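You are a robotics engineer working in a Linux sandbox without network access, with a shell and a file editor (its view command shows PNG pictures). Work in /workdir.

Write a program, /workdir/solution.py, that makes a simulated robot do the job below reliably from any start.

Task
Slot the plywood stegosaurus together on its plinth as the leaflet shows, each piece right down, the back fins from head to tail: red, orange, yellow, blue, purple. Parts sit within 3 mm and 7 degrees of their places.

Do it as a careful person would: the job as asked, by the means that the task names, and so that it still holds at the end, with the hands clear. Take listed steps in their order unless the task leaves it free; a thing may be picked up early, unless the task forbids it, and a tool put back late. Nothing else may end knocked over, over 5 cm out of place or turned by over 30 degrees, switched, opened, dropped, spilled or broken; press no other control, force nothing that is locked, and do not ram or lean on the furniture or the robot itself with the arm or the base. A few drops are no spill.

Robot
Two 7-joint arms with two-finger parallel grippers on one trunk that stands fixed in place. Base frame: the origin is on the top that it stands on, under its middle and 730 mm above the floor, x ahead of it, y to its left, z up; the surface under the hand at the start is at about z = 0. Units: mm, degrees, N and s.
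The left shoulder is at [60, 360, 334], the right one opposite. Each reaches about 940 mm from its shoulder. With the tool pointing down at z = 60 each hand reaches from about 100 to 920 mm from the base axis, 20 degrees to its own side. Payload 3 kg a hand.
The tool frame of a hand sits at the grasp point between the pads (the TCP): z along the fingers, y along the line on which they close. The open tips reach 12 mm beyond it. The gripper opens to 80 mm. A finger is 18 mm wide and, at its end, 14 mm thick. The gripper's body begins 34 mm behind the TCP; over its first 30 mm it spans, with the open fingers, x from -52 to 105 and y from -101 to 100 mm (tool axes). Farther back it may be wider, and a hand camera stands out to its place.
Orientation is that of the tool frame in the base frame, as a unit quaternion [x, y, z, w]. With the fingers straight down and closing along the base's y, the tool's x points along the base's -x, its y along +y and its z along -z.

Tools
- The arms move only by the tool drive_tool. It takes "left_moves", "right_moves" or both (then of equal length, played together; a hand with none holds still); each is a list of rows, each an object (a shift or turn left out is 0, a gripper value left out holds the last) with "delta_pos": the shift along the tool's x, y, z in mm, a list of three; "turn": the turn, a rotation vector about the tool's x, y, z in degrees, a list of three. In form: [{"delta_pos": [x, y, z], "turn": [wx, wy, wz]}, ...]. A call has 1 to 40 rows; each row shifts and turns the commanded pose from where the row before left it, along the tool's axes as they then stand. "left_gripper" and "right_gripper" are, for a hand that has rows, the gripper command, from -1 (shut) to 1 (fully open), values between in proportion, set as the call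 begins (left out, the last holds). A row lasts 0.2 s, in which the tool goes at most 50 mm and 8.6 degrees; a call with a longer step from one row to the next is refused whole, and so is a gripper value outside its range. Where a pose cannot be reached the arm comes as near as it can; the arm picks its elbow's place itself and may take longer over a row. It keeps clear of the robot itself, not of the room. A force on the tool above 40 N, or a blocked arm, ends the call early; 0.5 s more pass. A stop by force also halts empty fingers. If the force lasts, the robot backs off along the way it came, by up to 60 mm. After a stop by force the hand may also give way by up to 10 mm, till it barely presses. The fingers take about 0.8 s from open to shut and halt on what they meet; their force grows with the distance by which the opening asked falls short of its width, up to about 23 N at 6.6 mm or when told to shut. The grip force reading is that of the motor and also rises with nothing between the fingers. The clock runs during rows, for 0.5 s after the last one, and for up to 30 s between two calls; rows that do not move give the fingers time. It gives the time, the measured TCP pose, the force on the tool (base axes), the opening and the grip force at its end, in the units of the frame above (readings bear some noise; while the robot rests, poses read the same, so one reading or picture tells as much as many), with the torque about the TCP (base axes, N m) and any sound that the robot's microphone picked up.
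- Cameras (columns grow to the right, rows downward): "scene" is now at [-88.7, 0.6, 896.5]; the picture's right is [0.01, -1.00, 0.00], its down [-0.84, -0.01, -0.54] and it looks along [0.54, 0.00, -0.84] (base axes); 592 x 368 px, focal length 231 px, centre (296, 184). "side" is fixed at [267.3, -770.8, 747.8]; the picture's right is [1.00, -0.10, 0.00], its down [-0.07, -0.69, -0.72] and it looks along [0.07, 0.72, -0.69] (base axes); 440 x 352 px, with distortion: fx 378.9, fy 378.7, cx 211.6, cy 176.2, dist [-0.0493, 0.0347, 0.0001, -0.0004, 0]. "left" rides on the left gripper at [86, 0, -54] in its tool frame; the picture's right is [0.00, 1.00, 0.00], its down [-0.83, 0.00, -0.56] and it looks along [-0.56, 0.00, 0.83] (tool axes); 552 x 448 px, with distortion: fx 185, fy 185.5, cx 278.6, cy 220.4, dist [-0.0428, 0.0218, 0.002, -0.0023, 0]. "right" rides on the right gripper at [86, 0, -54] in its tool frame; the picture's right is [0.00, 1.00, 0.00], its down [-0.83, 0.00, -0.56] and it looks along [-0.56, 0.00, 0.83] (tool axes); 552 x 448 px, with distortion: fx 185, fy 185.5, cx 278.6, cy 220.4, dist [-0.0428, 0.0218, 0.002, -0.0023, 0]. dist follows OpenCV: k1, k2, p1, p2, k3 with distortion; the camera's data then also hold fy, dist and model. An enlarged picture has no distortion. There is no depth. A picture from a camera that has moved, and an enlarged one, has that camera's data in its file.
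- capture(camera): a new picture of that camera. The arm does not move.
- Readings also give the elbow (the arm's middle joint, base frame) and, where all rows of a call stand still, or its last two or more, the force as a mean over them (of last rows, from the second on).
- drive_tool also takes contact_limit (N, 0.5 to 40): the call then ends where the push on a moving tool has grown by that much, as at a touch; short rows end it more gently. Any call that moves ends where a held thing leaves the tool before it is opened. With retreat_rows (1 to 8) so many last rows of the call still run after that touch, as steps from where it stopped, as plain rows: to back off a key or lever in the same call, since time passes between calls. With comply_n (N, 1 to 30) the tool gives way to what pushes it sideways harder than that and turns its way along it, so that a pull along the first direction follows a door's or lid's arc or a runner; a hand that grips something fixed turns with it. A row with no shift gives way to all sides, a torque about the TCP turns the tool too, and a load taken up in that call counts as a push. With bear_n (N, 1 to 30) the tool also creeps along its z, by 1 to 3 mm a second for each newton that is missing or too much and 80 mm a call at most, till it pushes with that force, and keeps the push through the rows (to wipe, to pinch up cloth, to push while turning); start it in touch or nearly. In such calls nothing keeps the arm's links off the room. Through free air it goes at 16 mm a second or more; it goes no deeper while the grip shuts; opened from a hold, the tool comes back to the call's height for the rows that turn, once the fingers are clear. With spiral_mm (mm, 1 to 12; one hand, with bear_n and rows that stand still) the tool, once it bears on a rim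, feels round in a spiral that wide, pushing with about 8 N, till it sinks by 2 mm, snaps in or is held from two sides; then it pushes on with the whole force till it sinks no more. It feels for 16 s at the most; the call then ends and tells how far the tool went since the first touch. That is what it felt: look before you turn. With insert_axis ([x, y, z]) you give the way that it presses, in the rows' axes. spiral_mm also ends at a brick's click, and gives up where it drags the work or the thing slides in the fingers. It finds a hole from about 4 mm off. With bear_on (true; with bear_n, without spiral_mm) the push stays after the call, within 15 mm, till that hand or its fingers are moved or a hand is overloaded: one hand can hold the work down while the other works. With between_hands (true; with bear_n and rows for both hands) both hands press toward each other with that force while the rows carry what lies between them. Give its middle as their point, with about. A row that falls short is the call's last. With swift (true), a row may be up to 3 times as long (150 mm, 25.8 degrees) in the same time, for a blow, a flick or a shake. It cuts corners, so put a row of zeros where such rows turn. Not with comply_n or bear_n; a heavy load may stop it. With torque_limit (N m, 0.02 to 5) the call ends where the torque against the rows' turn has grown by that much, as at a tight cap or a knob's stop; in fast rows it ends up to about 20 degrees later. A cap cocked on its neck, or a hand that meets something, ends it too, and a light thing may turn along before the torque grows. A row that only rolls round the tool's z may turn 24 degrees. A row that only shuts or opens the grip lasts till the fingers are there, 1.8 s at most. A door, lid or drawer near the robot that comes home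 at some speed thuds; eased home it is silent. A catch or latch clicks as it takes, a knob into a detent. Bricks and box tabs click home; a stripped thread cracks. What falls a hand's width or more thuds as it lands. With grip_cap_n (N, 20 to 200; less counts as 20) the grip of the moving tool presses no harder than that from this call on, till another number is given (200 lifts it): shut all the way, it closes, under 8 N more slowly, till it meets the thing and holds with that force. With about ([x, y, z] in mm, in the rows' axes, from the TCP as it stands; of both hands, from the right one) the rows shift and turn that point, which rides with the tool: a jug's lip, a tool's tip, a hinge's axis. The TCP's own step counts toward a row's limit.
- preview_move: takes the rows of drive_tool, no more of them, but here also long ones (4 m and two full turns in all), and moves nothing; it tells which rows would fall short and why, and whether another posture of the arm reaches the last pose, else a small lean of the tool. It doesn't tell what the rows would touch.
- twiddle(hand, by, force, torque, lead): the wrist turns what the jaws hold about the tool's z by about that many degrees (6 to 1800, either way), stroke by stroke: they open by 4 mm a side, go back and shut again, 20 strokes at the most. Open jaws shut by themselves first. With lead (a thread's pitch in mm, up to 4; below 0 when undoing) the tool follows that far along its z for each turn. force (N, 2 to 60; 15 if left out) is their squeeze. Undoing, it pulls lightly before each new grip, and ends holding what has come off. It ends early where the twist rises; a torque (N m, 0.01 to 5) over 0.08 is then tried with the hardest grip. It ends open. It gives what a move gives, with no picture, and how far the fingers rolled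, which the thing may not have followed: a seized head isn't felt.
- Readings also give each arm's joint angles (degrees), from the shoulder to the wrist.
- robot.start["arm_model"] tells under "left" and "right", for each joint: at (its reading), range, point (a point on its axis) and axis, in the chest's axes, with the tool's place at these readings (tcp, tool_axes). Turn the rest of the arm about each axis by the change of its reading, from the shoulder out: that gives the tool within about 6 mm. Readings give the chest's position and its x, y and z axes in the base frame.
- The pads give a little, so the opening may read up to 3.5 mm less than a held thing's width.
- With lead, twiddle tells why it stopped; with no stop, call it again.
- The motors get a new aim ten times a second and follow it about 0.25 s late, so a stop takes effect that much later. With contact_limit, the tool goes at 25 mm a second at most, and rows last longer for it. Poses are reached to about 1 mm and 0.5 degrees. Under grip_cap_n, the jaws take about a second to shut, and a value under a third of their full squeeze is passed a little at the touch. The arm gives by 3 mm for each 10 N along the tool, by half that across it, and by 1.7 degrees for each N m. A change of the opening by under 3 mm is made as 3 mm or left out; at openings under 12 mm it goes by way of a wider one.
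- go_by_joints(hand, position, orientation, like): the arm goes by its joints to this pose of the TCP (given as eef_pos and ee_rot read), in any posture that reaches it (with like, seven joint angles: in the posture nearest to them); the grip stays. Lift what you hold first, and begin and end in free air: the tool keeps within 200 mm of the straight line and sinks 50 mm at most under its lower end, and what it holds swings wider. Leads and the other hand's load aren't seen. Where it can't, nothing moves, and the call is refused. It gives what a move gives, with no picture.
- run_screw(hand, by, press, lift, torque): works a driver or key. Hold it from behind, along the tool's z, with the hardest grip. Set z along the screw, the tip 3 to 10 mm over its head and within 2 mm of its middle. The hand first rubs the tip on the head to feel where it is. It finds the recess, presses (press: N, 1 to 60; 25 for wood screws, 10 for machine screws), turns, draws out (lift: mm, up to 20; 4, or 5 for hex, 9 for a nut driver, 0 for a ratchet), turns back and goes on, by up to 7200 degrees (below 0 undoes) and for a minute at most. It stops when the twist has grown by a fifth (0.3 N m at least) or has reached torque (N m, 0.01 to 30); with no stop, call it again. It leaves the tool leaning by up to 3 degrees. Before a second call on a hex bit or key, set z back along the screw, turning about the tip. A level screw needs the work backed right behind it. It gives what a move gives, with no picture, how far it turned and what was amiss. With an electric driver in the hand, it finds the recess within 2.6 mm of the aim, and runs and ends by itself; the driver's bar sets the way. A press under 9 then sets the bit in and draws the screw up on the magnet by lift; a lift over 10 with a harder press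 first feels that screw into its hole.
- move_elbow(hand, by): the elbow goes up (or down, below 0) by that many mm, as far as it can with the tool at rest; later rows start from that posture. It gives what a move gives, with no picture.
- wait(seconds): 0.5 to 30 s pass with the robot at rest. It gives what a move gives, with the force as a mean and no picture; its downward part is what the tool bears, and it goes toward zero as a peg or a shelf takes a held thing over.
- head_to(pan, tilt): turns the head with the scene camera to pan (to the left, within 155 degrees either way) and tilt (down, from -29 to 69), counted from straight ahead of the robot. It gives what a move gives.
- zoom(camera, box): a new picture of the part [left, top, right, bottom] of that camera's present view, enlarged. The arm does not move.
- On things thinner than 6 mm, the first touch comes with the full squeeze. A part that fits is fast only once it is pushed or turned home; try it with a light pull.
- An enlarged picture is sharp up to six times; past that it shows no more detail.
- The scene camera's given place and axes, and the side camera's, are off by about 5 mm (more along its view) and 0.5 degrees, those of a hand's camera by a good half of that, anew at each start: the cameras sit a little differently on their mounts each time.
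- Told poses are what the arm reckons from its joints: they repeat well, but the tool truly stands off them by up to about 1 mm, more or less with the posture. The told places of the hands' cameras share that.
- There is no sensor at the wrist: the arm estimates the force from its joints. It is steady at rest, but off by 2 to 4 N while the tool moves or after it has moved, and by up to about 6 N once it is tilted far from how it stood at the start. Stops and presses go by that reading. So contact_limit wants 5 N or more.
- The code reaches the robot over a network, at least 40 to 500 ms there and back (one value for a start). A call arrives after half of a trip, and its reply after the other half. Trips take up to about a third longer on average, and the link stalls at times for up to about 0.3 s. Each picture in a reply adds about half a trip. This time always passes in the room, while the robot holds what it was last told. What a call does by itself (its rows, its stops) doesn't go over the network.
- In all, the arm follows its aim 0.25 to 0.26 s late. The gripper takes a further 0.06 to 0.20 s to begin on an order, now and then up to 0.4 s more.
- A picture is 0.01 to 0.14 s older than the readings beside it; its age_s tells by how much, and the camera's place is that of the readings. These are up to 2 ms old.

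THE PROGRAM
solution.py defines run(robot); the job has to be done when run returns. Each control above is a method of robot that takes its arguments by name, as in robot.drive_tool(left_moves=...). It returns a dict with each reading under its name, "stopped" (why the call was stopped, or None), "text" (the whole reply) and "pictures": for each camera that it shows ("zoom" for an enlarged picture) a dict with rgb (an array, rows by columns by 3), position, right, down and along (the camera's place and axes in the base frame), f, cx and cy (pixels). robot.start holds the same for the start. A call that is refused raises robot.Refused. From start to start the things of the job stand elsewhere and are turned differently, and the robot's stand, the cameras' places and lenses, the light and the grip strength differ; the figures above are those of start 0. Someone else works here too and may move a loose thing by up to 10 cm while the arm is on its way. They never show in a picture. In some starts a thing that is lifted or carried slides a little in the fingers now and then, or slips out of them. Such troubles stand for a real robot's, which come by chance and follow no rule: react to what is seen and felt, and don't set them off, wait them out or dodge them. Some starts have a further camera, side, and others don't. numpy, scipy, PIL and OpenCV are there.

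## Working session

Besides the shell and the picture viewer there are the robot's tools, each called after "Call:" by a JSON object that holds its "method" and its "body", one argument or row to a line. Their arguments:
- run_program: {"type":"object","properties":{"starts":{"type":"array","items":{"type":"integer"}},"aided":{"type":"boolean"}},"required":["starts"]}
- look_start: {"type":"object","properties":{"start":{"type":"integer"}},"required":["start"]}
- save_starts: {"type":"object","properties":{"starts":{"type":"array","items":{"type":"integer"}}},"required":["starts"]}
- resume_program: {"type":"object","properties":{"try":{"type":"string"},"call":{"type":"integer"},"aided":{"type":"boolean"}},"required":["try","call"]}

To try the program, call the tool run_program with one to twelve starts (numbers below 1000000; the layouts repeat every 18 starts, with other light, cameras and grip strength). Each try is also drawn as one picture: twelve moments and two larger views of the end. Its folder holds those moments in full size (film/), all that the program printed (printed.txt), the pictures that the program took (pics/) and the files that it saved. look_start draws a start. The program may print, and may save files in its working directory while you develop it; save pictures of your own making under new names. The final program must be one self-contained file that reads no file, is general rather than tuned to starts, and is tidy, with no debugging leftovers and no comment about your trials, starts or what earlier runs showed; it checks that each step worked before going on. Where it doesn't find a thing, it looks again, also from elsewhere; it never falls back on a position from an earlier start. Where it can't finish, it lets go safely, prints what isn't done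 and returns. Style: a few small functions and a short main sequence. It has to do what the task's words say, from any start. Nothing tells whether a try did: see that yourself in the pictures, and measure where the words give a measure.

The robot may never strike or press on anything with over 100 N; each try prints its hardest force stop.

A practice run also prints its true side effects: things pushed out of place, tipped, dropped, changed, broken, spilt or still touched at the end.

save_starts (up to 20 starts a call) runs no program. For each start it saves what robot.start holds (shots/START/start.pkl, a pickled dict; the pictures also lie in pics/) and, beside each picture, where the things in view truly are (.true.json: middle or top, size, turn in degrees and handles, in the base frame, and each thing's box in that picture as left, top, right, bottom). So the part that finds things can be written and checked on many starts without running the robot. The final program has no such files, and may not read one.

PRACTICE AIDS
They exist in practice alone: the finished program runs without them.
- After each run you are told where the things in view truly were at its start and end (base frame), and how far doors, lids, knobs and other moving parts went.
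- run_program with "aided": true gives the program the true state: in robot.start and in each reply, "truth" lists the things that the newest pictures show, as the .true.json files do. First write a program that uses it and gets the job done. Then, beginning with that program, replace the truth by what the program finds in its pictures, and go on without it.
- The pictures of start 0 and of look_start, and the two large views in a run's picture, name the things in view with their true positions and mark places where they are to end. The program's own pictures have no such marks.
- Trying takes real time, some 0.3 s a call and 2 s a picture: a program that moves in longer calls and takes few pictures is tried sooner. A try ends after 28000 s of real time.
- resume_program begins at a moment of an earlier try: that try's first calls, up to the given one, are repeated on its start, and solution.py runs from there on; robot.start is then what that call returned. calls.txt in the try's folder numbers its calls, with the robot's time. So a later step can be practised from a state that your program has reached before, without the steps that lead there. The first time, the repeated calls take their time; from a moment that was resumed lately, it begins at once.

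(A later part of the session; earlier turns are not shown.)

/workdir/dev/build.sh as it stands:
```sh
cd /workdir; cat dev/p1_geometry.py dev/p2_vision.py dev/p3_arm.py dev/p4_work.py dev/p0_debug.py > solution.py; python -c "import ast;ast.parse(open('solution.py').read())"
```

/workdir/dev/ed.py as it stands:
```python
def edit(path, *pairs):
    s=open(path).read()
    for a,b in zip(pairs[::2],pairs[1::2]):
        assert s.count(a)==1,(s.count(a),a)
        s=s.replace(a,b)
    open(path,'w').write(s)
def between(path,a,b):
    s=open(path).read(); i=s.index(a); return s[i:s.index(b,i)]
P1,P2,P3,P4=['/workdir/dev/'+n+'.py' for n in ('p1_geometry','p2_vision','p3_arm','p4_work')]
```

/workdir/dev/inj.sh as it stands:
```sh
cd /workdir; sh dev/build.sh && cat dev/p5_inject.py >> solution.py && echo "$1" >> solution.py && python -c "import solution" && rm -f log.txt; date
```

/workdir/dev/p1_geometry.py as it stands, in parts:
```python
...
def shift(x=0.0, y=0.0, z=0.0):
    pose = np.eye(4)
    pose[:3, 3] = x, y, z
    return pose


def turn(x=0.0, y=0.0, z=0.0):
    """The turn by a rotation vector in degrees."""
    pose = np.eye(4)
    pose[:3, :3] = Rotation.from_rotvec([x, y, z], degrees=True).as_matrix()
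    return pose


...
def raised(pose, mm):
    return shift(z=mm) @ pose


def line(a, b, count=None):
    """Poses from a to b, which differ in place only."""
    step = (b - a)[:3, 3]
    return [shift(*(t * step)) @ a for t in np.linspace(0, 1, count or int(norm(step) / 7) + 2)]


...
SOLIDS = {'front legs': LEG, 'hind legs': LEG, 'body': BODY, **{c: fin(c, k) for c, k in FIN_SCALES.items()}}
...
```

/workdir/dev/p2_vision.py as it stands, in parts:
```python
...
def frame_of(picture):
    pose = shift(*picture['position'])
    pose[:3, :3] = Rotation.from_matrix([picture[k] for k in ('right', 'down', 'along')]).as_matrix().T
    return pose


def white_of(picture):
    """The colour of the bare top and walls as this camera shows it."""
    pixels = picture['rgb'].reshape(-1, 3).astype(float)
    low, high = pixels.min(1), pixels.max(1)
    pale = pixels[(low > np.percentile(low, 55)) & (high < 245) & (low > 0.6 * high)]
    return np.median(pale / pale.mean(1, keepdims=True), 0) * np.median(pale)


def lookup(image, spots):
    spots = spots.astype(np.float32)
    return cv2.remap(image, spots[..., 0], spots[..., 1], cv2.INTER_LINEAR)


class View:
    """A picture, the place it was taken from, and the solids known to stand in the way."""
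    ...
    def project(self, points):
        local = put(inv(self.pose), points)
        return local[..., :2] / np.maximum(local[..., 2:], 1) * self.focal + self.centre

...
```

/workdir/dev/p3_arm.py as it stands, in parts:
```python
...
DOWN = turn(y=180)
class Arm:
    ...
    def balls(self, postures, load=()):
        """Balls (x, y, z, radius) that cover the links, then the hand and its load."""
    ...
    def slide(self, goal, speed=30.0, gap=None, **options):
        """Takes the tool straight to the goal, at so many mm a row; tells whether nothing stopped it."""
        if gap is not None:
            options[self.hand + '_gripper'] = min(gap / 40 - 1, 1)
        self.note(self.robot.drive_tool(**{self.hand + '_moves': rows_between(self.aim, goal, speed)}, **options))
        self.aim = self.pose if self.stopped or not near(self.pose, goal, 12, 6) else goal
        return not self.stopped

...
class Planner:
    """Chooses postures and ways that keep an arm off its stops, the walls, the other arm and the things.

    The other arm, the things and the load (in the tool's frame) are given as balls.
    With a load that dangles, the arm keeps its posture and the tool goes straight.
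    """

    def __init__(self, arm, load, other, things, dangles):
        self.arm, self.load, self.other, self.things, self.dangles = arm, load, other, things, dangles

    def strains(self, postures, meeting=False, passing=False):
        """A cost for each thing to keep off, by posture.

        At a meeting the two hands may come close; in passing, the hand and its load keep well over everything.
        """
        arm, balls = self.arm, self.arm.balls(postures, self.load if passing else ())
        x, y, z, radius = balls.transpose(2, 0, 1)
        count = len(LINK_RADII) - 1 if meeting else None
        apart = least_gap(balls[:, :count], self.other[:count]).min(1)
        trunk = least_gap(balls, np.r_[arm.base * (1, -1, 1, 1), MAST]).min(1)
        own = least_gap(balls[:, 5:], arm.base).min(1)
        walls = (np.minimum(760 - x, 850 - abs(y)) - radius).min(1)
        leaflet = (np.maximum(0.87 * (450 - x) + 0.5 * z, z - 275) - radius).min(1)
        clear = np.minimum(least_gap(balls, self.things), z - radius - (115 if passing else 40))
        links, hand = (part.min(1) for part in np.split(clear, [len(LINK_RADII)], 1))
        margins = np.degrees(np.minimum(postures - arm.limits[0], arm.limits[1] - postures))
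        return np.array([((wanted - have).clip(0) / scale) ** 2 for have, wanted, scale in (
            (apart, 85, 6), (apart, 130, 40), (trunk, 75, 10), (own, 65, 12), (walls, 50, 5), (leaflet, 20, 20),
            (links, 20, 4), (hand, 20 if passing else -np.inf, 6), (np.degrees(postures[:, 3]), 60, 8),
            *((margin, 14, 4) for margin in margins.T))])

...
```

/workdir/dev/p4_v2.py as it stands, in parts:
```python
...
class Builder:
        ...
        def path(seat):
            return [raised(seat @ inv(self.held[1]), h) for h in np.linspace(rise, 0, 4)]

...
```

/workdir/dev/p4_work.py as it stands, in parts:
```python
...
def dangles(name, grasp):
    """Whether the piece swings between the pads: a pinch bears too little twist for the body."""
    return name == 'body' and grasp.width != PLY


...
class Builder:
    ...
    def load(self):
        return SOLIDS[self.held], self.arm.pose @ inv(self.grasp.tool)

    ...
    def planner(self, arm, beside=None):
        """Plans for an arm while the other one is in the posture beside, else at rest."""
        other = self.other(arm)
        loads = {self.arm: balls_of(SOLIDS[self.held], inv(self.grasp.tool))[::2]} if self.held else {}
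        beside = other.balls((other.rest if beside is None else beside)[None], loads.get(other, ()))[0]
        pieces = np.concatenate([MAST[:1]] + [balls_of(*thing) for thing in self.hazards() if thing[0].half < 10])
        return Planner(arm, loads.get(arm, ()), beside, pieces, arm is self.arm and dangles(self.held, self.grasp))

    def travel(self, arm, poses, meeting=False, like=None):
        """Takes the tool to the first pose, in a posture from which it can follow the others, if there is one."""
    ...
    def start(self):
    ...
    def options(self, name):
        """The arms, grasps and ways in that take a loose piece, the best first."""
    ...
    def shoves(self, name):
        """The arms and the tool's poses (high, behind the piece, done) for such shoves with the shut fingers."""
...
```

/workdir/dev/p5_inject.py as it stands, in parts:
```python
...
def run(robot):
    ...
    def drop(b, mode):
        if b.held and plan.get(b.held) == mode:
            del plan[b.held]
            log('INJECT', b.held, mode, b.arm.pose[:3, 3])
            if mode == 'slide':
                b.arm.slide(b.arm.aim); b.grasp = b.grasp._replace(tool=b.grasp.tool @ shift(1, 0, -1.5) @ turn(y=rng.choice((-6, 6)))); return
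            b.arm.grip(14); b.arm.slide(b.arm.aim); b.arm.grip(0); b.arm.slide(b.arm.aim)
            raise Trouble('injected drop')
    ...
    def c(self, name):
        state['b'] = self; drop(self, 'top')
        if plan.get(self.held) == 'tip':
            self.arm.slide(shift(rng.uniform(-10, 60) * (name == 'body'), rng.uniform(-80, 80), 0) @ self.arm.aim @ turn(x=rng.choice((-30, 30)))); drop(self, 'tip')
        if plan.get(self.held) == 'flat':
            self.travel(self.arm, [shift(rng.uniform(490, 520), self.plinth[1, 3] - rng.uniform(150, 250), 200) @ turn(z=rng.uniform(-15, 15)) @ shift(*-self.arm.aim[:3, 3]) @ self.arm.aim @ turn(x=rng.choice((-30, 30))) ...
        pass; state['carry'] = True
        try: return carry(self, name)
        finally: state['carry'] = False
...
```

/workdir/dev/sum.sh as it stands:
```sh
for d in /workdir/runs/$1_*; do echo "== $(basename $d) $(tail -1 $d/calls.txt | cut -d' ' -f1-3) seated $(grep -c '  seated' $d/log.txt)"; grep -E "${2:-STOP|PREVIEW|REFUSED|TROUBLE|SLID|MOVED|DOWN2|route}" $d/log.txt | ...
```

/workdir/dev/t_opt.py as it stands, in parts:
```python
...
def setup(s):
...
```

```bash
cd /workdir && sh dev/sum.sh 036 'STOP|REFUSED|TROUBLE|SLID|DOWN2|AMISS|SWUNG|TUMBLE|options purple 0|SHOVE' 190
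```

```text
== 036_start30 572 816.8 s seated 14
  DOWN2 14.72 [-1.6  0.9 -0.8]
  DOWN2 0.39 [-0.2  0.  -0.1]
    REFUSED left [ 220.98 -244.45  272.55] [ 24.72  27.85  57.58 104.57 -26.55  62.34 -96.63]
    REFUSED left [ 220.98 -244.45  272.55] [  41.73   20.09   36.9   105.35  -14.02   59.12 -104.51]
    REFUSED left [ 220.98 -244.45  272.55] [ 12.56  48.19  79.57 102.31 -49.75  74.16 -83.71]
    REFUSED left [ 220.98 -244.45  272.55] [  60.4    17.05   16.07  105.61   -5.6    58.1  -109.97]
    REFUSED left [ 220.98 -244.45  272.55] [ 41.24  20.21  37.45 105.35 -14.28  59.17  75.65]
    REFUSED left [ 220.98 -244.45  272.55] [ 23.9   28.49  58.69 104.51 -27.43  62.64  83.9 ]
    REFUSED left [ 220.98 -244.45  272.55] [ 59.38  17.13  17.18 105.62  -6.    58.13  70.28]
    REFUSED left [ 220.98 -244.45  272.55] [ 11.93  51.51  82.02 101.97 -52.98  76.44  97.82]
    REFUSED left [ 219.   -244.15  276.55] [ 22.29  29.37  61.07 104.32 -28.75  63.59 -95.1 ]
    REFUSED left [ 219.   -244.15  276.55] [ 11.26  58.46  87.33 101.22 -59.39  81.98 -79.21]
    REFUSED left [ 219.   -244.15  276.55] [  38.92   20.46   40.29  105.22  -15.28   59.81 -103.52]
    REFUSED left [ 219.   -244.15  276.55] [  57.01   17.     19.96  105.52   -6.83   58.65 -108.99]
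    REFUSED left [ 219.   -244.15  276.55] [ 23.38  28.38  59.53 104.43 -27.46  63.12  84.11]
    REFUSED left [ 219.   -244.15  276.55] [ 41.18  19.81  37.68 105.29 -14.02  59.58  75.66]
    REFUSED left [ 219.   -244.15  276.55] [ 11.95  50.72  82.03 101.98 -52.17  76.38  97.65]
    REFUSED left [ 219.   -244.15  276.55] [ 65.14  16.33  11.05 105.58  -3.75  58.44  68.99]
== 036_start31 520 705.8 s seated 14
  DOWN2 0.52 [-0.5  0.8  1.6]
  DOWN2 0.78 [0.1 0.3 1.9]
== 036_start32 499 663.3 s seated 14
  DOWN2 0.67 [0.1 0.4 1.1]
== 036_start33 658 890.0 s seated 14
    STOP left stopped in row 4 (left hand): the held thing left the tool; the commanded pose is now the measured one [296.8 385.9 146.6] 0.0 [-1.8  1.2 -0.7] 94.3 None
TROUBLE front legs it slipped out of the fingers [296.3 385.6 218.1] 0.0
    STOP left stopped in row 4 (left hand): the held thing left the tool; the commanded pose is now the measured one [306.1 392.7 146.3] 0.0 [-2.   1.1 -1.6] 136.6 None
TROUBLE front legs it slipped out of the fingers [305.2 392.9 218.4] 0.0
  TUMBLE [ 306.25  384.41   47.11  114.94    0.78 -144.03] [280.11 420.9   26.24] 0.97
    REFUSED left [320.04 412.5  193.35] [ 58.07 -88.32 -70.92 167.89 -73.08 102.15  -7.6 ]
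    STOP left stopped in row 1 (left hand): the arm was blocked (arm near the robot's body); the commanded pose is now the measured one [313.3 423.7  59.1] 22.6 [-1.4  0.4 -0.7] 203.4 None
    STOP left stopped in row 3 (left hand): the arm was blocked (arm near the robot's body); the commanded pose is now the measured one [313.1 422.6  62.2] 22.6 [-1.   0.2 -0.5] 204.4 None
  DOWN2 0.88 [-0.4 -0.5  2.2]
    STOP right stopped in row 4 (right hand): the held thing left the tool; the commanded pose is now the measured one [ 249.8 -269.9  108.5] 0.0 [-1.  -0.3 -2.1] 769.1 None
TROUBLE purple it slipped out of the fingers [ 250.1 -269.8  279.1] 0.0
== 036_start34 499 738.3 s seated 14
  DOWN2 0.53 [-0.3 -0.2  1.2]
  DOWN2 0.79 [0.9 0.2 2.3]
== 036_start35 500 706.5 s seated 14
  SLID [ 9.69 -0.01 -6.53 -0.03  0.02 -0.13] 1.0 9.0
== 036_start36 512 782.0 s seated 14
  SLID [ 5.34 -0.01 -7.05  0.01  0.09  0.03] 0.97 8.9
  DOWN2 14.1 [-0.9 -1.  -0.4]
  DOWN2 0.7 [-0.8  1.5 -0.4]
  DOWN2 0.92 [-1.5  0.6  0. ]
== 036_start37 726 986.0 s seated 13
    STOP right stopped in row 13 (right hand): the held thing left the tool; the commanded pose is now the measured one [289.2   0.2 160. ] 0.0 [ 0.4 -1.3  1.9] 129.5 None
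TROUBLE front legs the right hand did not get there (stopped in row 13 (right hand): the held thing left the tool; the commanded pose is now the measured one) [289.2   0.2 160. ] 0.0
  TUMBLE [290.46  -0.47  16.63  -0.19  -0.13   0.47] [290.35  -0.31  66.13] 0.98
    REFUSED right [210.45 183.05 218.01] [  1.59  49.23  82.84 118.34 -54.51  67.11 -85.43]
    REFUSED right [210.45 183.05 218.01] [  8.82  28.79  69.64 120.64 -33.76  54.09 -97.68]
    REFUSED right [210.45 183.05 218.01] [  27.56   16.21   48.37  121.99  -16.05   48.59 -109.53]
    REFUSED right [210.45 183.05 218.01] [  3.56  90.4  101.54 115.81 -84.96 100.76 -75.32]
    REFUSED right [210.45 183.05 218.01] [  2.    81.31  97.25 116.06 -78.69  92.83 -76.26]
    REFUSED right [210.45 183.05 218.01] [  1.59  49.23  82.84 118.34 -54.51  67.11 -85.43]
    REFUSED right [210.45 183.05 218.01] [  8.82  28.79  69.64 120.64 -33.76  54.09 -97.68]
    REFUSED right [210.45 183.05 218.01] [  27.56   16.21   48.37  121.99  -16.05   48.59 -109.53]
    STOP right stopped in row 4 (right hand): the held thing left the tool; the commanded pose is now the measured one [ 365.8 -343.6  113.7] 0.0 [ 0.9  0.1 -0.6] 360.2 None
TROUBLE red it slipped out of the fingers [ 365.5 -344.2  236.4] 0.0
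  TUMBLE [ 369.61 -361.06   33.56  -82.29   26.78   79.26] [ 344.79 -354.77   36.65] 0.89
TROUBLE red the fingers missed it [ 356.3 -330.    97.4] 63.0
  SLID [ 0.94 -0.04 -3.05  1.01 -0.79  0.05] 1.0 39.0
== 036_start38 524 702.6 s seated 14
  DOWN2 0.36 [-0.7  0.2  0.9]
  DOWN2 14.68 [-2.1 -1.3  0.9]
  DOWN2 0.71 [-1.6 -0.5  1. ]
== 036_start39 651 886.2 s seated 14
    REFUSED left [281.49 585.03 466.96] [ 19.53 -61.82 -93.71 150.26  63.19 104.55 106.77]
    REFUSED left [206.14 204.74 224.42] [ 120.51   22.38 -116.15  163.53   52.06  110.19   25.77]
    REFUSED left [140.45 204.97 218.85] [ 154.17   50.44 -123.63  167.95   48.35  112.07   -1.23]
    REFUSED left [193.46 191.4  248.09] [ 147.09   45.39 -127.2   161.36   47.88  111.57 -153.13]
    REFUSED left [140.45 204.97 218.85] [ 153.86   50.72 -123.3   167.89   48.47  112.32 -181.46]
  DOWN2 0.19 [-0.6 -0.7 -1.2]
    STOP right stopped in row 4 (right hand): the held thing left the tool; the commanded pose is now the measured one [ 325.3 -499.3  118.2] 0.0 [-1.2  0.1  0. ] 473.4 None
TROUBLE orange it slipped out of the fingers [ 326.5 -500.7  239.5] 0.0
  TUMBLE [ 337.04 -526.46   29.97  115.33    0.17   28.49] [ 349.99 -550.38   17.1 ] 0.97
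  SLID [-0.51  0.   -1.06 -0.53 -2.51 -0.08] 0.9 38.8
== 036_start40 493 746.2 s seated 14
  DOWN2 1.1 [0.3 0.5 4.2]
  DOWN2 -0.56 [1.  0.6 3.5]
== 036_start41 622 948.6 s seated 22
  DOWN2 0.77 [ 0.5 -2.7 -0.1]
    STOP left stopped in row 8 (left hand): the held thing left the tool; the commanded pose is now the measured one [ 416.7 -296.5  277.9] 0.0 [-3.8  1.  -1.3] 705.8 None
TROUBLE purple it slipped out of the fingers [ 415.8 -294.2  277.5] 0.0
  TUMBLE [658.14  13.36   5.25 -90.12  -0.13 113.24] [632.71   2.44   5.19] 0.97
options purple 0 []
options purple 0 []
options purple 0 []
```

View /workdir/runs/036_start41/film.png

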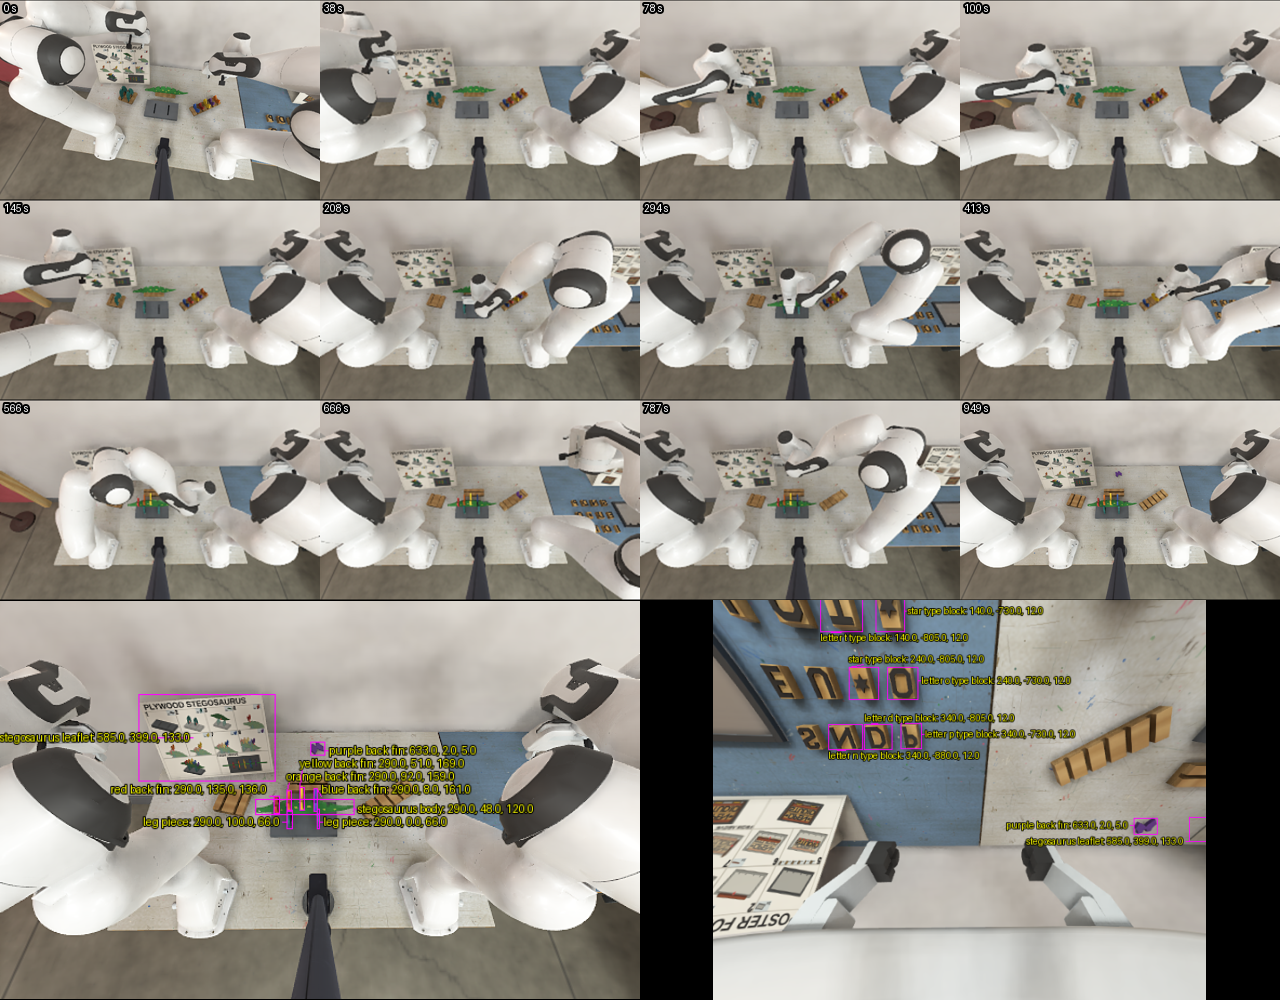

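```bash
cd /workdir && python - <<'EOF'
import json,glob,numpy as np
for s in range(18):
    seen={}
    for f in glob.glob(f'shots/{s}/pics/*.true.json'):
        d=json.load(open(f))
        d=d if isinstance(d,list) else d.get('things',d)
        for t in d: seen[t['name']]=t
    if s==0: print(seen['stegosaurus leaflet'])
    L=seen.get('stegosaurus leaflet');P=seen.get('slate plinth')
    if L and P:
        m=np.array(L['middle']);p=np.array(P['middle']);sz=L['size'];a=np.radians([v for k,v in L.items() if 'turn' in k][0])
        c=np.array([[np.cos(a),-np.sin(a)],[np.sin(a),np.cos(a)]])@(np.array([[1,1],[1,-1],[-1,1],[-1,-1]])*sz[:2]).T/2+m[:2,None]
        print(s,p[:2],(c.min(1)-p[:2]).round(),(c.max(1)-p[:2]).round(),sz)
EOF
cat dev/t_opt.py | head -40
```

```text
{'name': 'stegosaurus leaflet', 'centre': [597.0, 265.0, 133.0], 'size': [420.0, 193.0, 265.0], 'yaw': -94.0, 'tilt': 0, 'foot_top_z': [0.0, 265.0], 'box': [284, -4, 590, 230]}
exec(open('/workdir/dev/lib.py').read()); exec(open('/workdir/dev/p4_work.py').read())
sys.path.insert(0,'/workdir/dev'); from layouts import *
PL={0:(290,-50),3:(240,-100),5:(290,50),8:(290,50),11:(290,0),15:(290,100)}
def setup(s):
    b=Builder(Fake(s))
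    for a in b.arms:
        a.posture=a.rest
    T=truth(s); p=[t['centre'][:2] for t in T if t['name']=='slate plinth'] or [PL[s]]
    b.plinth=shift(*p[0],0)@turn(z=-90); legs=['front legs','hind legs']
    for t in T:
        n=legs.pop(0) if t['name']=='leg piece' else 'body' if t['name']=='stegosaurus body' else t['name'].split()[0] if 'back fin' in t['name'] else None
        if n:
            b.loose[n]=shift(*t['centre'][:2],12)@turn(z=t['yaw'])@shift(-2.5*(n=='body')); b.racks[n]=RACKS[SOLIDS[n]],raised(b.loose[n],-12)
    return b
if __name__=='__main__':
  print([np.degrees(a.rest).round() for a in setup(0).arms]); t=time.time(); print({n:len(grasps(n)) for n in SOLIDS},time.time()-t)
  for s in map(int,sys.argv[1:]):
    b=setup(s); row=''
    for n in SOLIDS:
        L=[]; log=lambda *a: L.append(a); t=time.time()
        o=b.options(n)
        if o:
            arm,pose,g,way=o[0]; b.arm=arm
            row+=f' |{n[:3]} {L[-1][3][0][0]}{arm.hand[0]} {g.tool[0,3]:.0f},{g.tool[2,3]:.0f},{np.degrees(np.arctan2(-g.tool[0,2],-g.tool[2,2])):.0f}{"" if abs((way[1]-way[2])[2,3]-45)<.01 else "b"} {time.time()-t:.0f}s'
        else: row+=f' |{n} NONE'
        del b.loose[n]; b.seated.append(n)
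    print(s,row,flush=True)Traceback (most recent call last):
  File "<stdin>", line 11, in <module>
KeyError: 'middle'
```

```bash
cd /workdir && cat > /tmp/wall.py <<'EOF'
import pickle,numpy as np,cv2,sys
sys.path.insert(0,'/tmp'); import final as S
ims=[]
for s in (0,3,4,5):
    st=pickle.load(open(f'/workdir/shots/{s}/start.pkl','rb')); p=st['pictures']['scene']
    v=S.View(p,S.white_of(p),S.frame_of(p))
    X,Y=np.meshgrid(np.arange(1000,-300,-2.5),np.arange(900,-900,-2.5),indexing='ij')
    im=S.lookup(p['rgb'],v.project(np.stack([X,Y,0*X],2)))[:,:,::-1].copy()
    for x in range(-200,1000,100):
        r=int((1000-x)/2.5); cv2.line(im,(0,r),(30,r),(0,0,255),1); cv2.line(im,(350,r),(420,r),(0,0,255),1); cv2.putText(im,str(x),(32,r+4),0,.4,(0,0,255))
    for y in range(-800,900,200):
        c=int((900-y)/2.5); cv2.line(im,(c,0),(c,20),(255,0,0),1); cv2.putText(im,str(y),(c-10,32),0,.4,(255,0,0))
    ims.append(im)
cv2.imwrite('/tmp/m.png',np.vstack([np.hstack(ims[:2]),np.hstack(ims[2:])]))
EOF
python /tmp/wall.py
```

```text
(no output)
```

View /tmp/m.png

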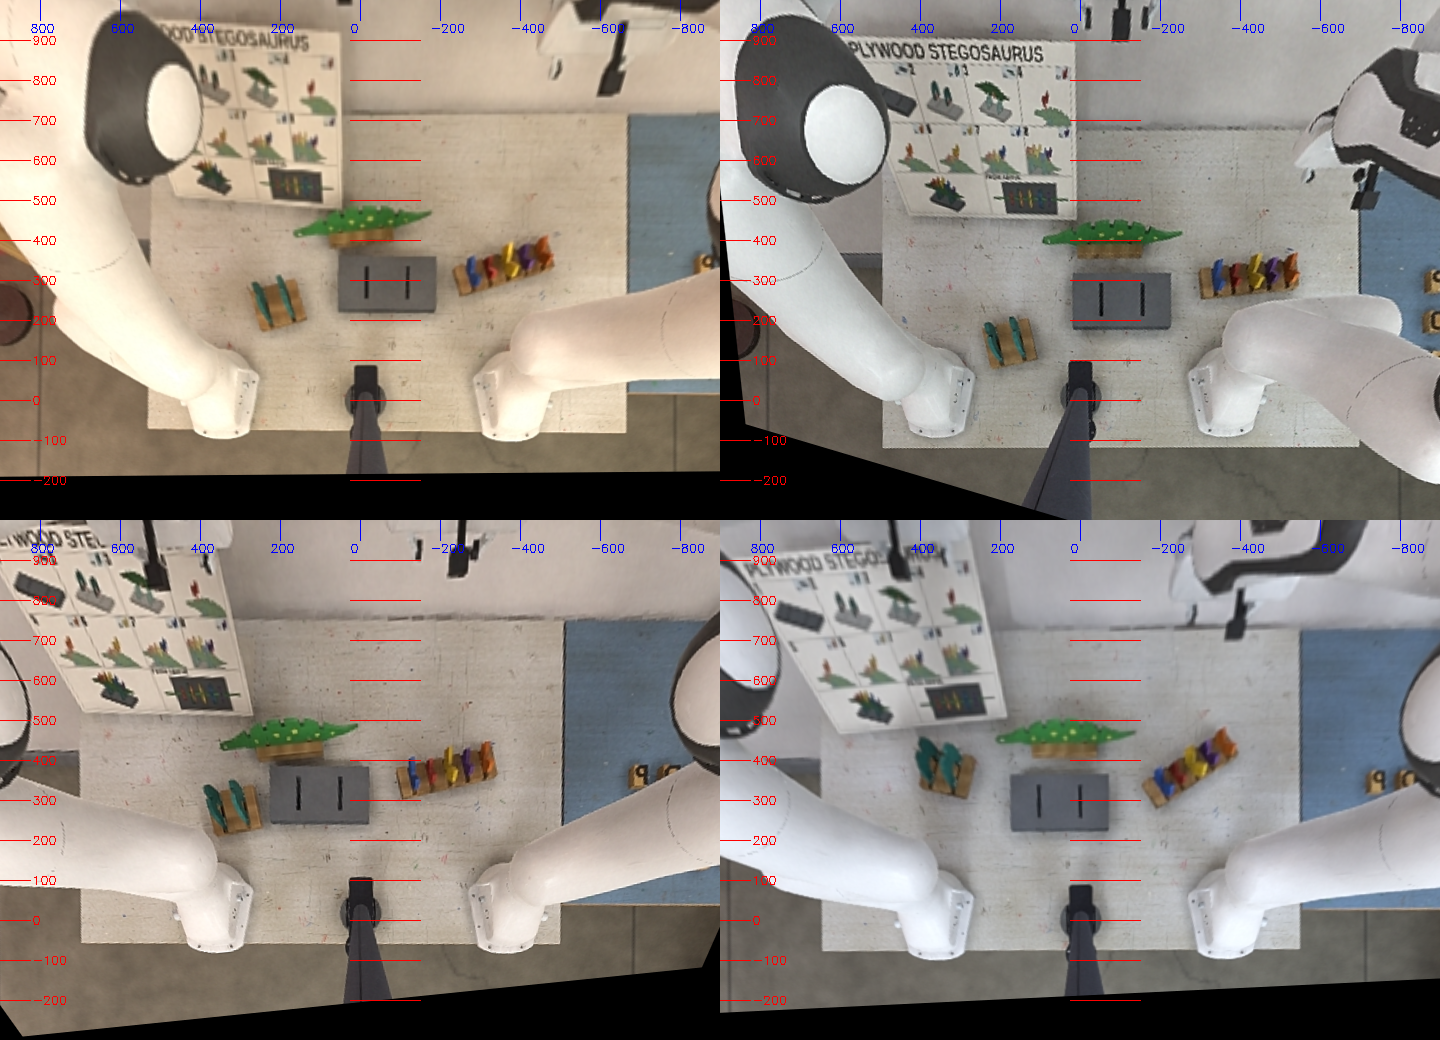

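```bash
cd /workdir && python - <<'EOF'
import json,glob,numpy as np
PL={0:(290,-50),3:(240,-100),5:(290,50),8:(290,50),11:(290,0),15:(290,100)}
for s in range(18):
    seen={}
    for f in glob.glob(f'shots/{s}/pics/*.true.json'):
        d=json.load(open(f))
        d=d if isinstance(d,list) else d.get('things',d)
        for t in d: seen[t['name']]=t
    L=seen.get('stegosaurus leaflet');P=seen.get('slate plinth')
    if L:
        m=np.array(L['centre']);p=np.array(P['centre'][:2] if P else PL[s]);sz=L['size'];a=np.radians(L['yaw'])
        c=np.array([[np.cos(a),-np.sin(a)],[np.sin(a),np.cos(a)]])@(np.array([[1,1],[1,-1],[-1,1],[-1,-1]])*sz[:2]).T/2+m[:2,None]
        print(s,p[:2],(c.min(1)-p[:2]).round(),(c.max(1)-p[:2]).round())
EOF
cat > /tmp/wall.py <<'EOF'
import pickle,numpy as np,cv2,sys
sys.path.insert(0,'/tmp'); import final as S
ims=[]
for s in (0,3,4,5,17,1):
    st=pickle.load(open(f'/workdir/shots/{s}/start.pkl','rb')); p=st['pictures']['scene']
    v=S.View(p,S.white_of(p),S.frame_of(p))
    X,Y=np.meshgrid(np.arange(1100,400,-2.5),np.arange(2000,800,-2.5),indexing='ij')
    im=S.lookup(p['rgb'],v.project(np.stack([X,Y,0*X-730],2)))[:,:,::-1].copy()
    for x in range(450,1100,50):
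        r=int((1100-x)/2.5); cv2.line(im,(0,r),(30,r),(0,0,255),1); cv2.line(im,(250,r),(270,r),(0,0,255),1); cv2.putText(im,str(x),(32,r+4),0,.4,(0,0,255))
    ims.append(im)
cv2.imwrite('/tmp/m.png',np.vstack([np.hstack(ims[:3]),np.hstack(ims[3:])]))
EOF
python /tmp/wall.py
```

```text
0 [290 -50] [196.  99.] [418. 531.]
1 [290. -50.] [220.  46.] [414. 466.]
2 [290. -50.] [194.  91.] [408. 521.]
3 [ 240 -100] [208. 104.] [416. 530.]
4 [290. 100.] [201. 160.] [401. 584.]
5 [290  50] [181. 131.] [409. 567.]
6 [ 290. -150.] [197.  19.] [411. 449.]
7 [240. -50.] [215.  65.] [415. 489.]
8 [290  50] [164. 102.] [372. 528.]
9 [290.  50.] [191.  15.] [391. 439.]
10 [ 290. -150.] [176. 111.] [404. 547.]
11 [290   0] [195.  81.] [417. 513.]
12 [290. -50.] [208.  27.] [402. 447.]
13 [290.  50.] [204. 154.] [404. 578.]
14 [290. -50.] [178. 119.] [386. 545.]
15 [290 100] [190.  24.] [398. 450.]
16 [290. 100.] [185.  40.] [385. 464.]
17 [240.   0.] [192.   1.] [414. 433.]
```

View /tmp/m.png

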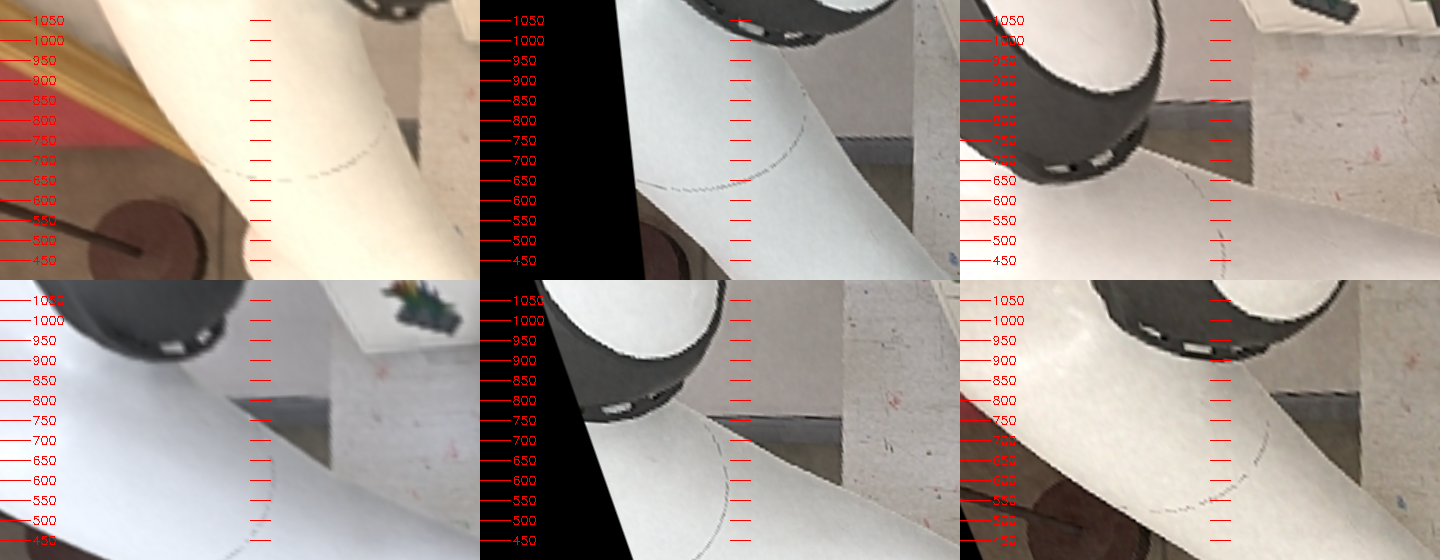

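```bash
cd /workdir && python - <<'EOF'
exec(open('dev/ed.py').read())
edit(P3,
'''    The other arm, the things and the load (in the tool's frame) are given as balls.
    With a load that dangles, the arm keeps its posture and the tool goes straight.
    """

    def __init__(self, arm, load, other, things, dangles):
        self.arm, self.load, self.other, self.things, self.dangles = arm, load, other, things, dangles
''',
'''    The other arm, the things and the load (in the tool's frame) are given as balls. The wall stands behind
    the plinth, and the leaflet before it on the left. With a load that dangles, the tool goes straight.
    """

    def __init__(self, arm, load, other, things, plinth, dangles):
        self.arm, self.load, self.other, self.things, self.dangles = arm, load, other, things, dangles
        self.wall_x, self.leaflet_y = (700, -np.inf) if plinth is None else (min(760, plinth[0, 3] + 465), plinth[1, 3])
''',
"np.minimum(760 - x, 850 - abs(y))","np.minimum(self.wall_x - x, 850 - abs(y))",
"np.maximum(0.87 * (450 - x) + 0.5 * z, z - 275)","np.max([0.87 * (450 - x) + 0.5 * z, z - 275, self.leaflet_y - y], 0)")
edit(P4,
"        return Planner(arm, loads.get(arm, ()), beside, pieces, arm is self.arm and dangles(self.held, self.grasp))\n",
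"        steady = arm is self.arm and dangles(self.held, self.grasp)\n        return Planner(arm, loads.get(arm, ()), beside, pieces, self.plinth, steady)\n")
EOF
cat dev/lib.py | head -20; cat > dev/t_far.py <<'EOF'
exec(open('/workdir/dev/t_opt.py').read().split("if __name__")[0])
s=int(sys.argv[1]); b=setup(s); rng=np.random.default_rng(s)
for n in list(SOLIDS)[:-1]: del b.loose[n]; b.seated.append(n)
n='purple'; px,py=b.plinth[:2,3]; print(s,px,py)
for dx in (240,300,350,400):
    row=''
    for dy in (200,60,-50,-200,-400,-560):
        L=[]; log=lambda *a: L.append(a)
        b.loose[n]=shift(px+dx,py+dy,4.5)@turn(z=rng.uniform(0,360))@turn(x=90)@shift(*-SOLIDS[n].middle)
        o=b.options(n)
        row+=f'  {L[-1][3][0][0]:5.0f}{o[0][0].hand[0]}' if o else '  shove ' if next(b.shoves(n),None) else '   ---- '
    print(dx,row,flush=True)
EOF
(timeout 560 python dev/t_far.py 5 > /tmp/a.txt 2>&1 &); timeout 560 python dev/t_far.py 3; sleep 10; cat /tmp/a.txt
```

```text
import sys,time,pickle,os
for _f in ('p1_geometry','p2_vision','p3_arm'): exec(open(f'/workdir/dev/{_f}.py').read())
def log(*a): pass
np.set_printoptions(suppress=True,linewidth=190,precision=2)
def draw(view,items,sc=1.5,flip=False,gamma=.8):
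    im=np.clip(170*np.clip(view.image,0,9)**gamma,0,255).astype(np.uint8)[:448,:,::-1]
    im=cv2.resize(im,None,fx=sc,fy=sc,interpolation=cv2.INTER_CUBIC)
    for it in items:
        solid,pose=it[:2]; e=Edges(view,solid,pose,.5,*it[2:])
        if not len(e.weights): continue
        for q,w,m,k in zip(view.project(put(pose,e.points)),e.weights/(e.lengths+1e-9),e.misses(pose),e.scale):
            c=(255,255,255) if w>.1 and abs(m)<.8+.25*k else (255,0,255)
            cv2.circle(im,(int((q[0]+.5)*sc),int((q[1]+.5)*sc)),1,c,-1)
    return im[::-1,::-1].copy() if flip else im
def mont(ims,cols,out='/workdir/pics/m.png',sc=1):
    H=max(i.shape[0] for i in ims); W=max(i.shape[1] for i in ims); rows=(len(ims)+cols-1)//cols
    M=np.zeros((rows*H,cols*W,3),np.uint8)
    for k,i in enumerate(ims): M[k//cols*H:k//cols*H+i.shape[0],k%cols*W:k%cols*W+i.shape[1]]=i
    cv2.imwrite(out,cv2.resize(M,None,fx=sc,fy=sc,interpolation=cv2.INTER_AREA))
def six(p): return np.r_[p[:3,3],Rotation.from_matrix(p[:3,:3]).as_euler('xyz',degrees=True)]
3 240.0 -100.0
240      39l     33l     31l     28r     28r     28r
300      55l     51l     35r     28r     28r     28r
350      80l     63l     58l     34r     28r     48r
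5 290.0 50.0
240      68l     62l     28r     27l     28r     28r
300      81l     64l     35r     27l     28r     28r
350    ----      95l     44l     41l     30r     34r
```

```bash
cd /workdir && pkill -f t_far; python - <<'EOF'
exec(open('dev/ed.py').read())
edit('/workdir/dev/p5_inject.py',"        pass; state['carry'] = True\n",
"""        if plan.get(self.held) == 'far':
            spot = shift(self.plinth[0, 3] + rng.uniform(270, 340), self.plinth[1, 3] - rng.uniform(50, 400), 200) @ turn(z=rng.uniform(-40, 40)) @ turn(x=rng.choice((-25, 25))) @ DOWN
            self.travel(self.arm, [spot, raised(spot, -90)]) and self.arm.slide(raised(spot, -90)); drop(self, 'far')
        pass; state['carry'] = True
""")
EOF
sh dev/inj.sh "MODES=['far']; CHANCE={'*':.45,'body':0}; SHOVE=0; DEFER=0; MOVE=0; MOVEP=0; ONLY_BODY=0"
```

```text
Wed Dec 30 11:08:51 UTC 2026
```

Call:
{"method": "run_program", "body": {
  "starts": [219,223,222],
  "aided": true
}}

```text
start 219: the program ran to its end; ended at 692 s after 452 calls; force stops 0; side effects: none; picture: runs/037_start219/film.png
truly, at the start (base frame, mm): leg piece middle [131.0, 203.0, 62.0], turned 12.0 degrees; leg piece middle [144.0, 148.0, 62.0], turned 12.0 degrees; stegosaurus body middle [385.0, -74.0, 57.0], turned -89.0 degrees; red back fin middle [293.0, -371.0, 38.0], turned 6.0 degrees; orange back fin middle [306.0, -503.0, 42.0], turned 6.0 degrees; yellow back fin middle [297.0, -415.0, 46.0], turned 6.0 degrees; blue back fin middle [288.0, -328.0, 44.0], turned 6.0 degrees; purple back fin middle [302.0, -459.0, 40.0], turned 6.0 degrees; fin rack middle [297.0, -415.0, 12.0], turned -84.0 degrees; body rack middle [385.0, -71.0, 12.0], turned 1.0 degrees; stegosaurus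 leaflet middle [552.0, 217.0, 133.0], turned -92.0 degrees; slate plinth middle [240.0, -100.0, 15.0], turned -90.0 degrees
truly, at the end (base frame, mm): leg piece middle [116.0, 210.0, 62.0], turned 17.0 degrees; leg piece middle [140.0, 153.0, 62.0], turned 17.0 degrees; stegosaurus body middle [385.0, -74.0, 57.0], turned -89.0 degrees; red back fin middle [293.0, -371.0, 38.0], turned 6.0 degrees; orange back fin middle [306.0, -503.0, 42.0], turned 6.0 degrees; yellow back fin middle [297.0, -415.0, 46.0], turned 6.0 degrees; blue back fin middle [288.0, -328.0, 44.0], turned 6.0 degrees; purple back fin middle [302.0, -459.0, 40.0], turned 6.0 degrees; fin rack middle [297.0, -415.0, 12.0], turned -84.0 degrees; letter p type block middle [290.0, -880.0, 12.0], turned -90.0 degrees; letter o type block middle [190.0, -880.0, 12.0], turned -90.0 degrees
Giving up: no hand gets at it
Not seated: front legs, hind legs, body, red, orange, yellow, blue, purple

start 223: the program ran to its end; ended at 1243 s after 829 calls; force stops 0; side effects: none; picture: runs/037_start223/film.png
truly, at the start (base frame, mm): leg piece middle [235.0, 192.0, 62.0], turned 26.0 degrees; leg piece middle [259.0, 141.0, 62.0], turned 26.0 degrees; stegosaurus body middle [382.0, 28.0, 57.0], turned -94.0 degrees; red back fin middle [314.0, -324.0, 38.0], turned -5.0 degrees; orange back fin middle [302.0, -456.0, 42.0], turned -5.0 degrees; yellow back fin middle [310.0, -368.0, 46.0], turned -5.0 degrees; blue back fin middle [318.0, -280.0, 44.0], turned -5.0 degrees; purple back fin middle [306.0, -412.0, 40.0], turned -5.0 degrees; body rack middle [382.0, 31.0, 12.0], turned -4.0 degrees; stegosaurus leaflet middle [555.0, 227.0, 133.0], turned -89.0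 degrees; fin rack middle [310.0, -368.0, 12.0], turned -95.0 degrees; slate plinth middle [240.0, -50.0, 15.0], turned -90.0 degrees; leg rack middle [247.0, 166.0, 12.0], turned -64.0 degrees
truly, at the end (base frame, mm): leg piece middle [240.0, -100.0, 66.0], turned 0.0 degrees; leg piece middle [240.0, 0.0, 66.0], turned 0.0 degrees; stegosaurus body middle [240.0, -53.0, 120.0], turned -90.0 degrees; red back fin middle [241.0, 34.0, 136.0], turned 1.0 degrees; orange back fin middle [240.0, -8.0, 159.0], turned 0.0 degrees; yellow back fin middle [240.0, -50.0, 169.0], turned 0.0 degrees; blue back fin middle [240.0, -92.0, 161.0], turned 179.0 degrees; purple back fin middle [240.0, -134.0, 138.0], turned 0.0 degrees; letter p type block middle [290.0, -830.0, 12.0], turned -90.0 degrees; fin rack middle [310.0, -369.0, 12.0], turned -95.0 degrees; letter o type block middle [190.0, -830.0, 12.0], turned -90.0 degrees; letter d type block middle [290.0, -905.0, 12.0], turned -90.0 degrees
LOST yellow [ 543. -222.  110.]
LOST blue [ 339. -282.  276.]
LOST blue [ 316. -283.  284.]
LOST purple [ 537. -291.  110.]
The stegosaurus is built.

start 222: the program ran to its end; ended at 1636 s after 1091 calls; force stops 0; side effects: none; picture: runs/037_start222/film.png
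truly, at the start (base frame, mm): leg piece middle [309.0, 113.0, 62.0], turned 10.0 degrees; leg piece middle [319.0, 58.0, 62.0], turned 10.0 degrees; stegosaurus body middle [409.0, -97.0, 57.0], turned -90.0 degrees; red back fin middle [216.0, -433.0, 38.0], turned -18.0 degrees; orange back fin middle [176.0, -559.0, 42.0], turned -18.0 degrees; yellow back fin middle [203.0, -475.0, 46.0], turned -18.0 degrees; blue back fin middle [229.0, -391.0, 44.0], turned -18.0 degrees; purple back fin middle [189.0, -517.0, 40.0], turned -18.0 degrees; stegosaurus leaflet middle [594.0, 84.0, 133.0], turned -93.0 degrees; star type block middle [140.0, -930.0, 12.0], turned -90.0 degrees; body rack middle [409.0, -94.0, 12.0], turned 0.0 degrees; letter o type block middle [240.0, -930.0, 12.0], turned -90.0 degrees; letter t type block middle [140.0, -1005.0, 12.0], turned -90.0 degrees; star type block middle [240.0, -1005.0, 12.0], turned -90.0 degrees; letter o type block middle [140.0, -1080.0, 12.0], turned -90.0 degrees; slate plinth middle [290.0, -150.0, 15.0], turned -90.0 degrees
truly, at the end (base frame, mm): leg piece middle [290.0, -100.0, 66.0], turned 0.0 degrees; leg piece middle [290.0, -200.0, 66.0], turned 0.0 degrees; stegosaurus body middle [290.0, -152.0, 120.0], turned -91.0 degrees; red back fin middle [291.0, -66.0, 136.0], turned 0.0 degrees; orange back fin middle [290.0, -108.0, 159.0], turned 0.0 degrees; yellow back fin middle [290.0, -150.0, 169.0], turned -1.0 degrees; blue back fin middle [290.0, -192.0, 161.0], turned 179.0 degrees; purple back fin middle [289.0, -234.0, 138.0], turned 180.0 degrees; fin rack middle [203.0, -474.0, 12.0], turned -108.0 degrees
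LOST hind legs [320.  58. 217.]
LOST red [ 561. -406.  110.]
LOST red [ 567. -338.  207.]
LOST yellow [ 612. -539.  110.]
LOST blue [ 251. -397.  279.]
LOST purple [ 630. -347.  110.]
The stegosaurus is built.
```

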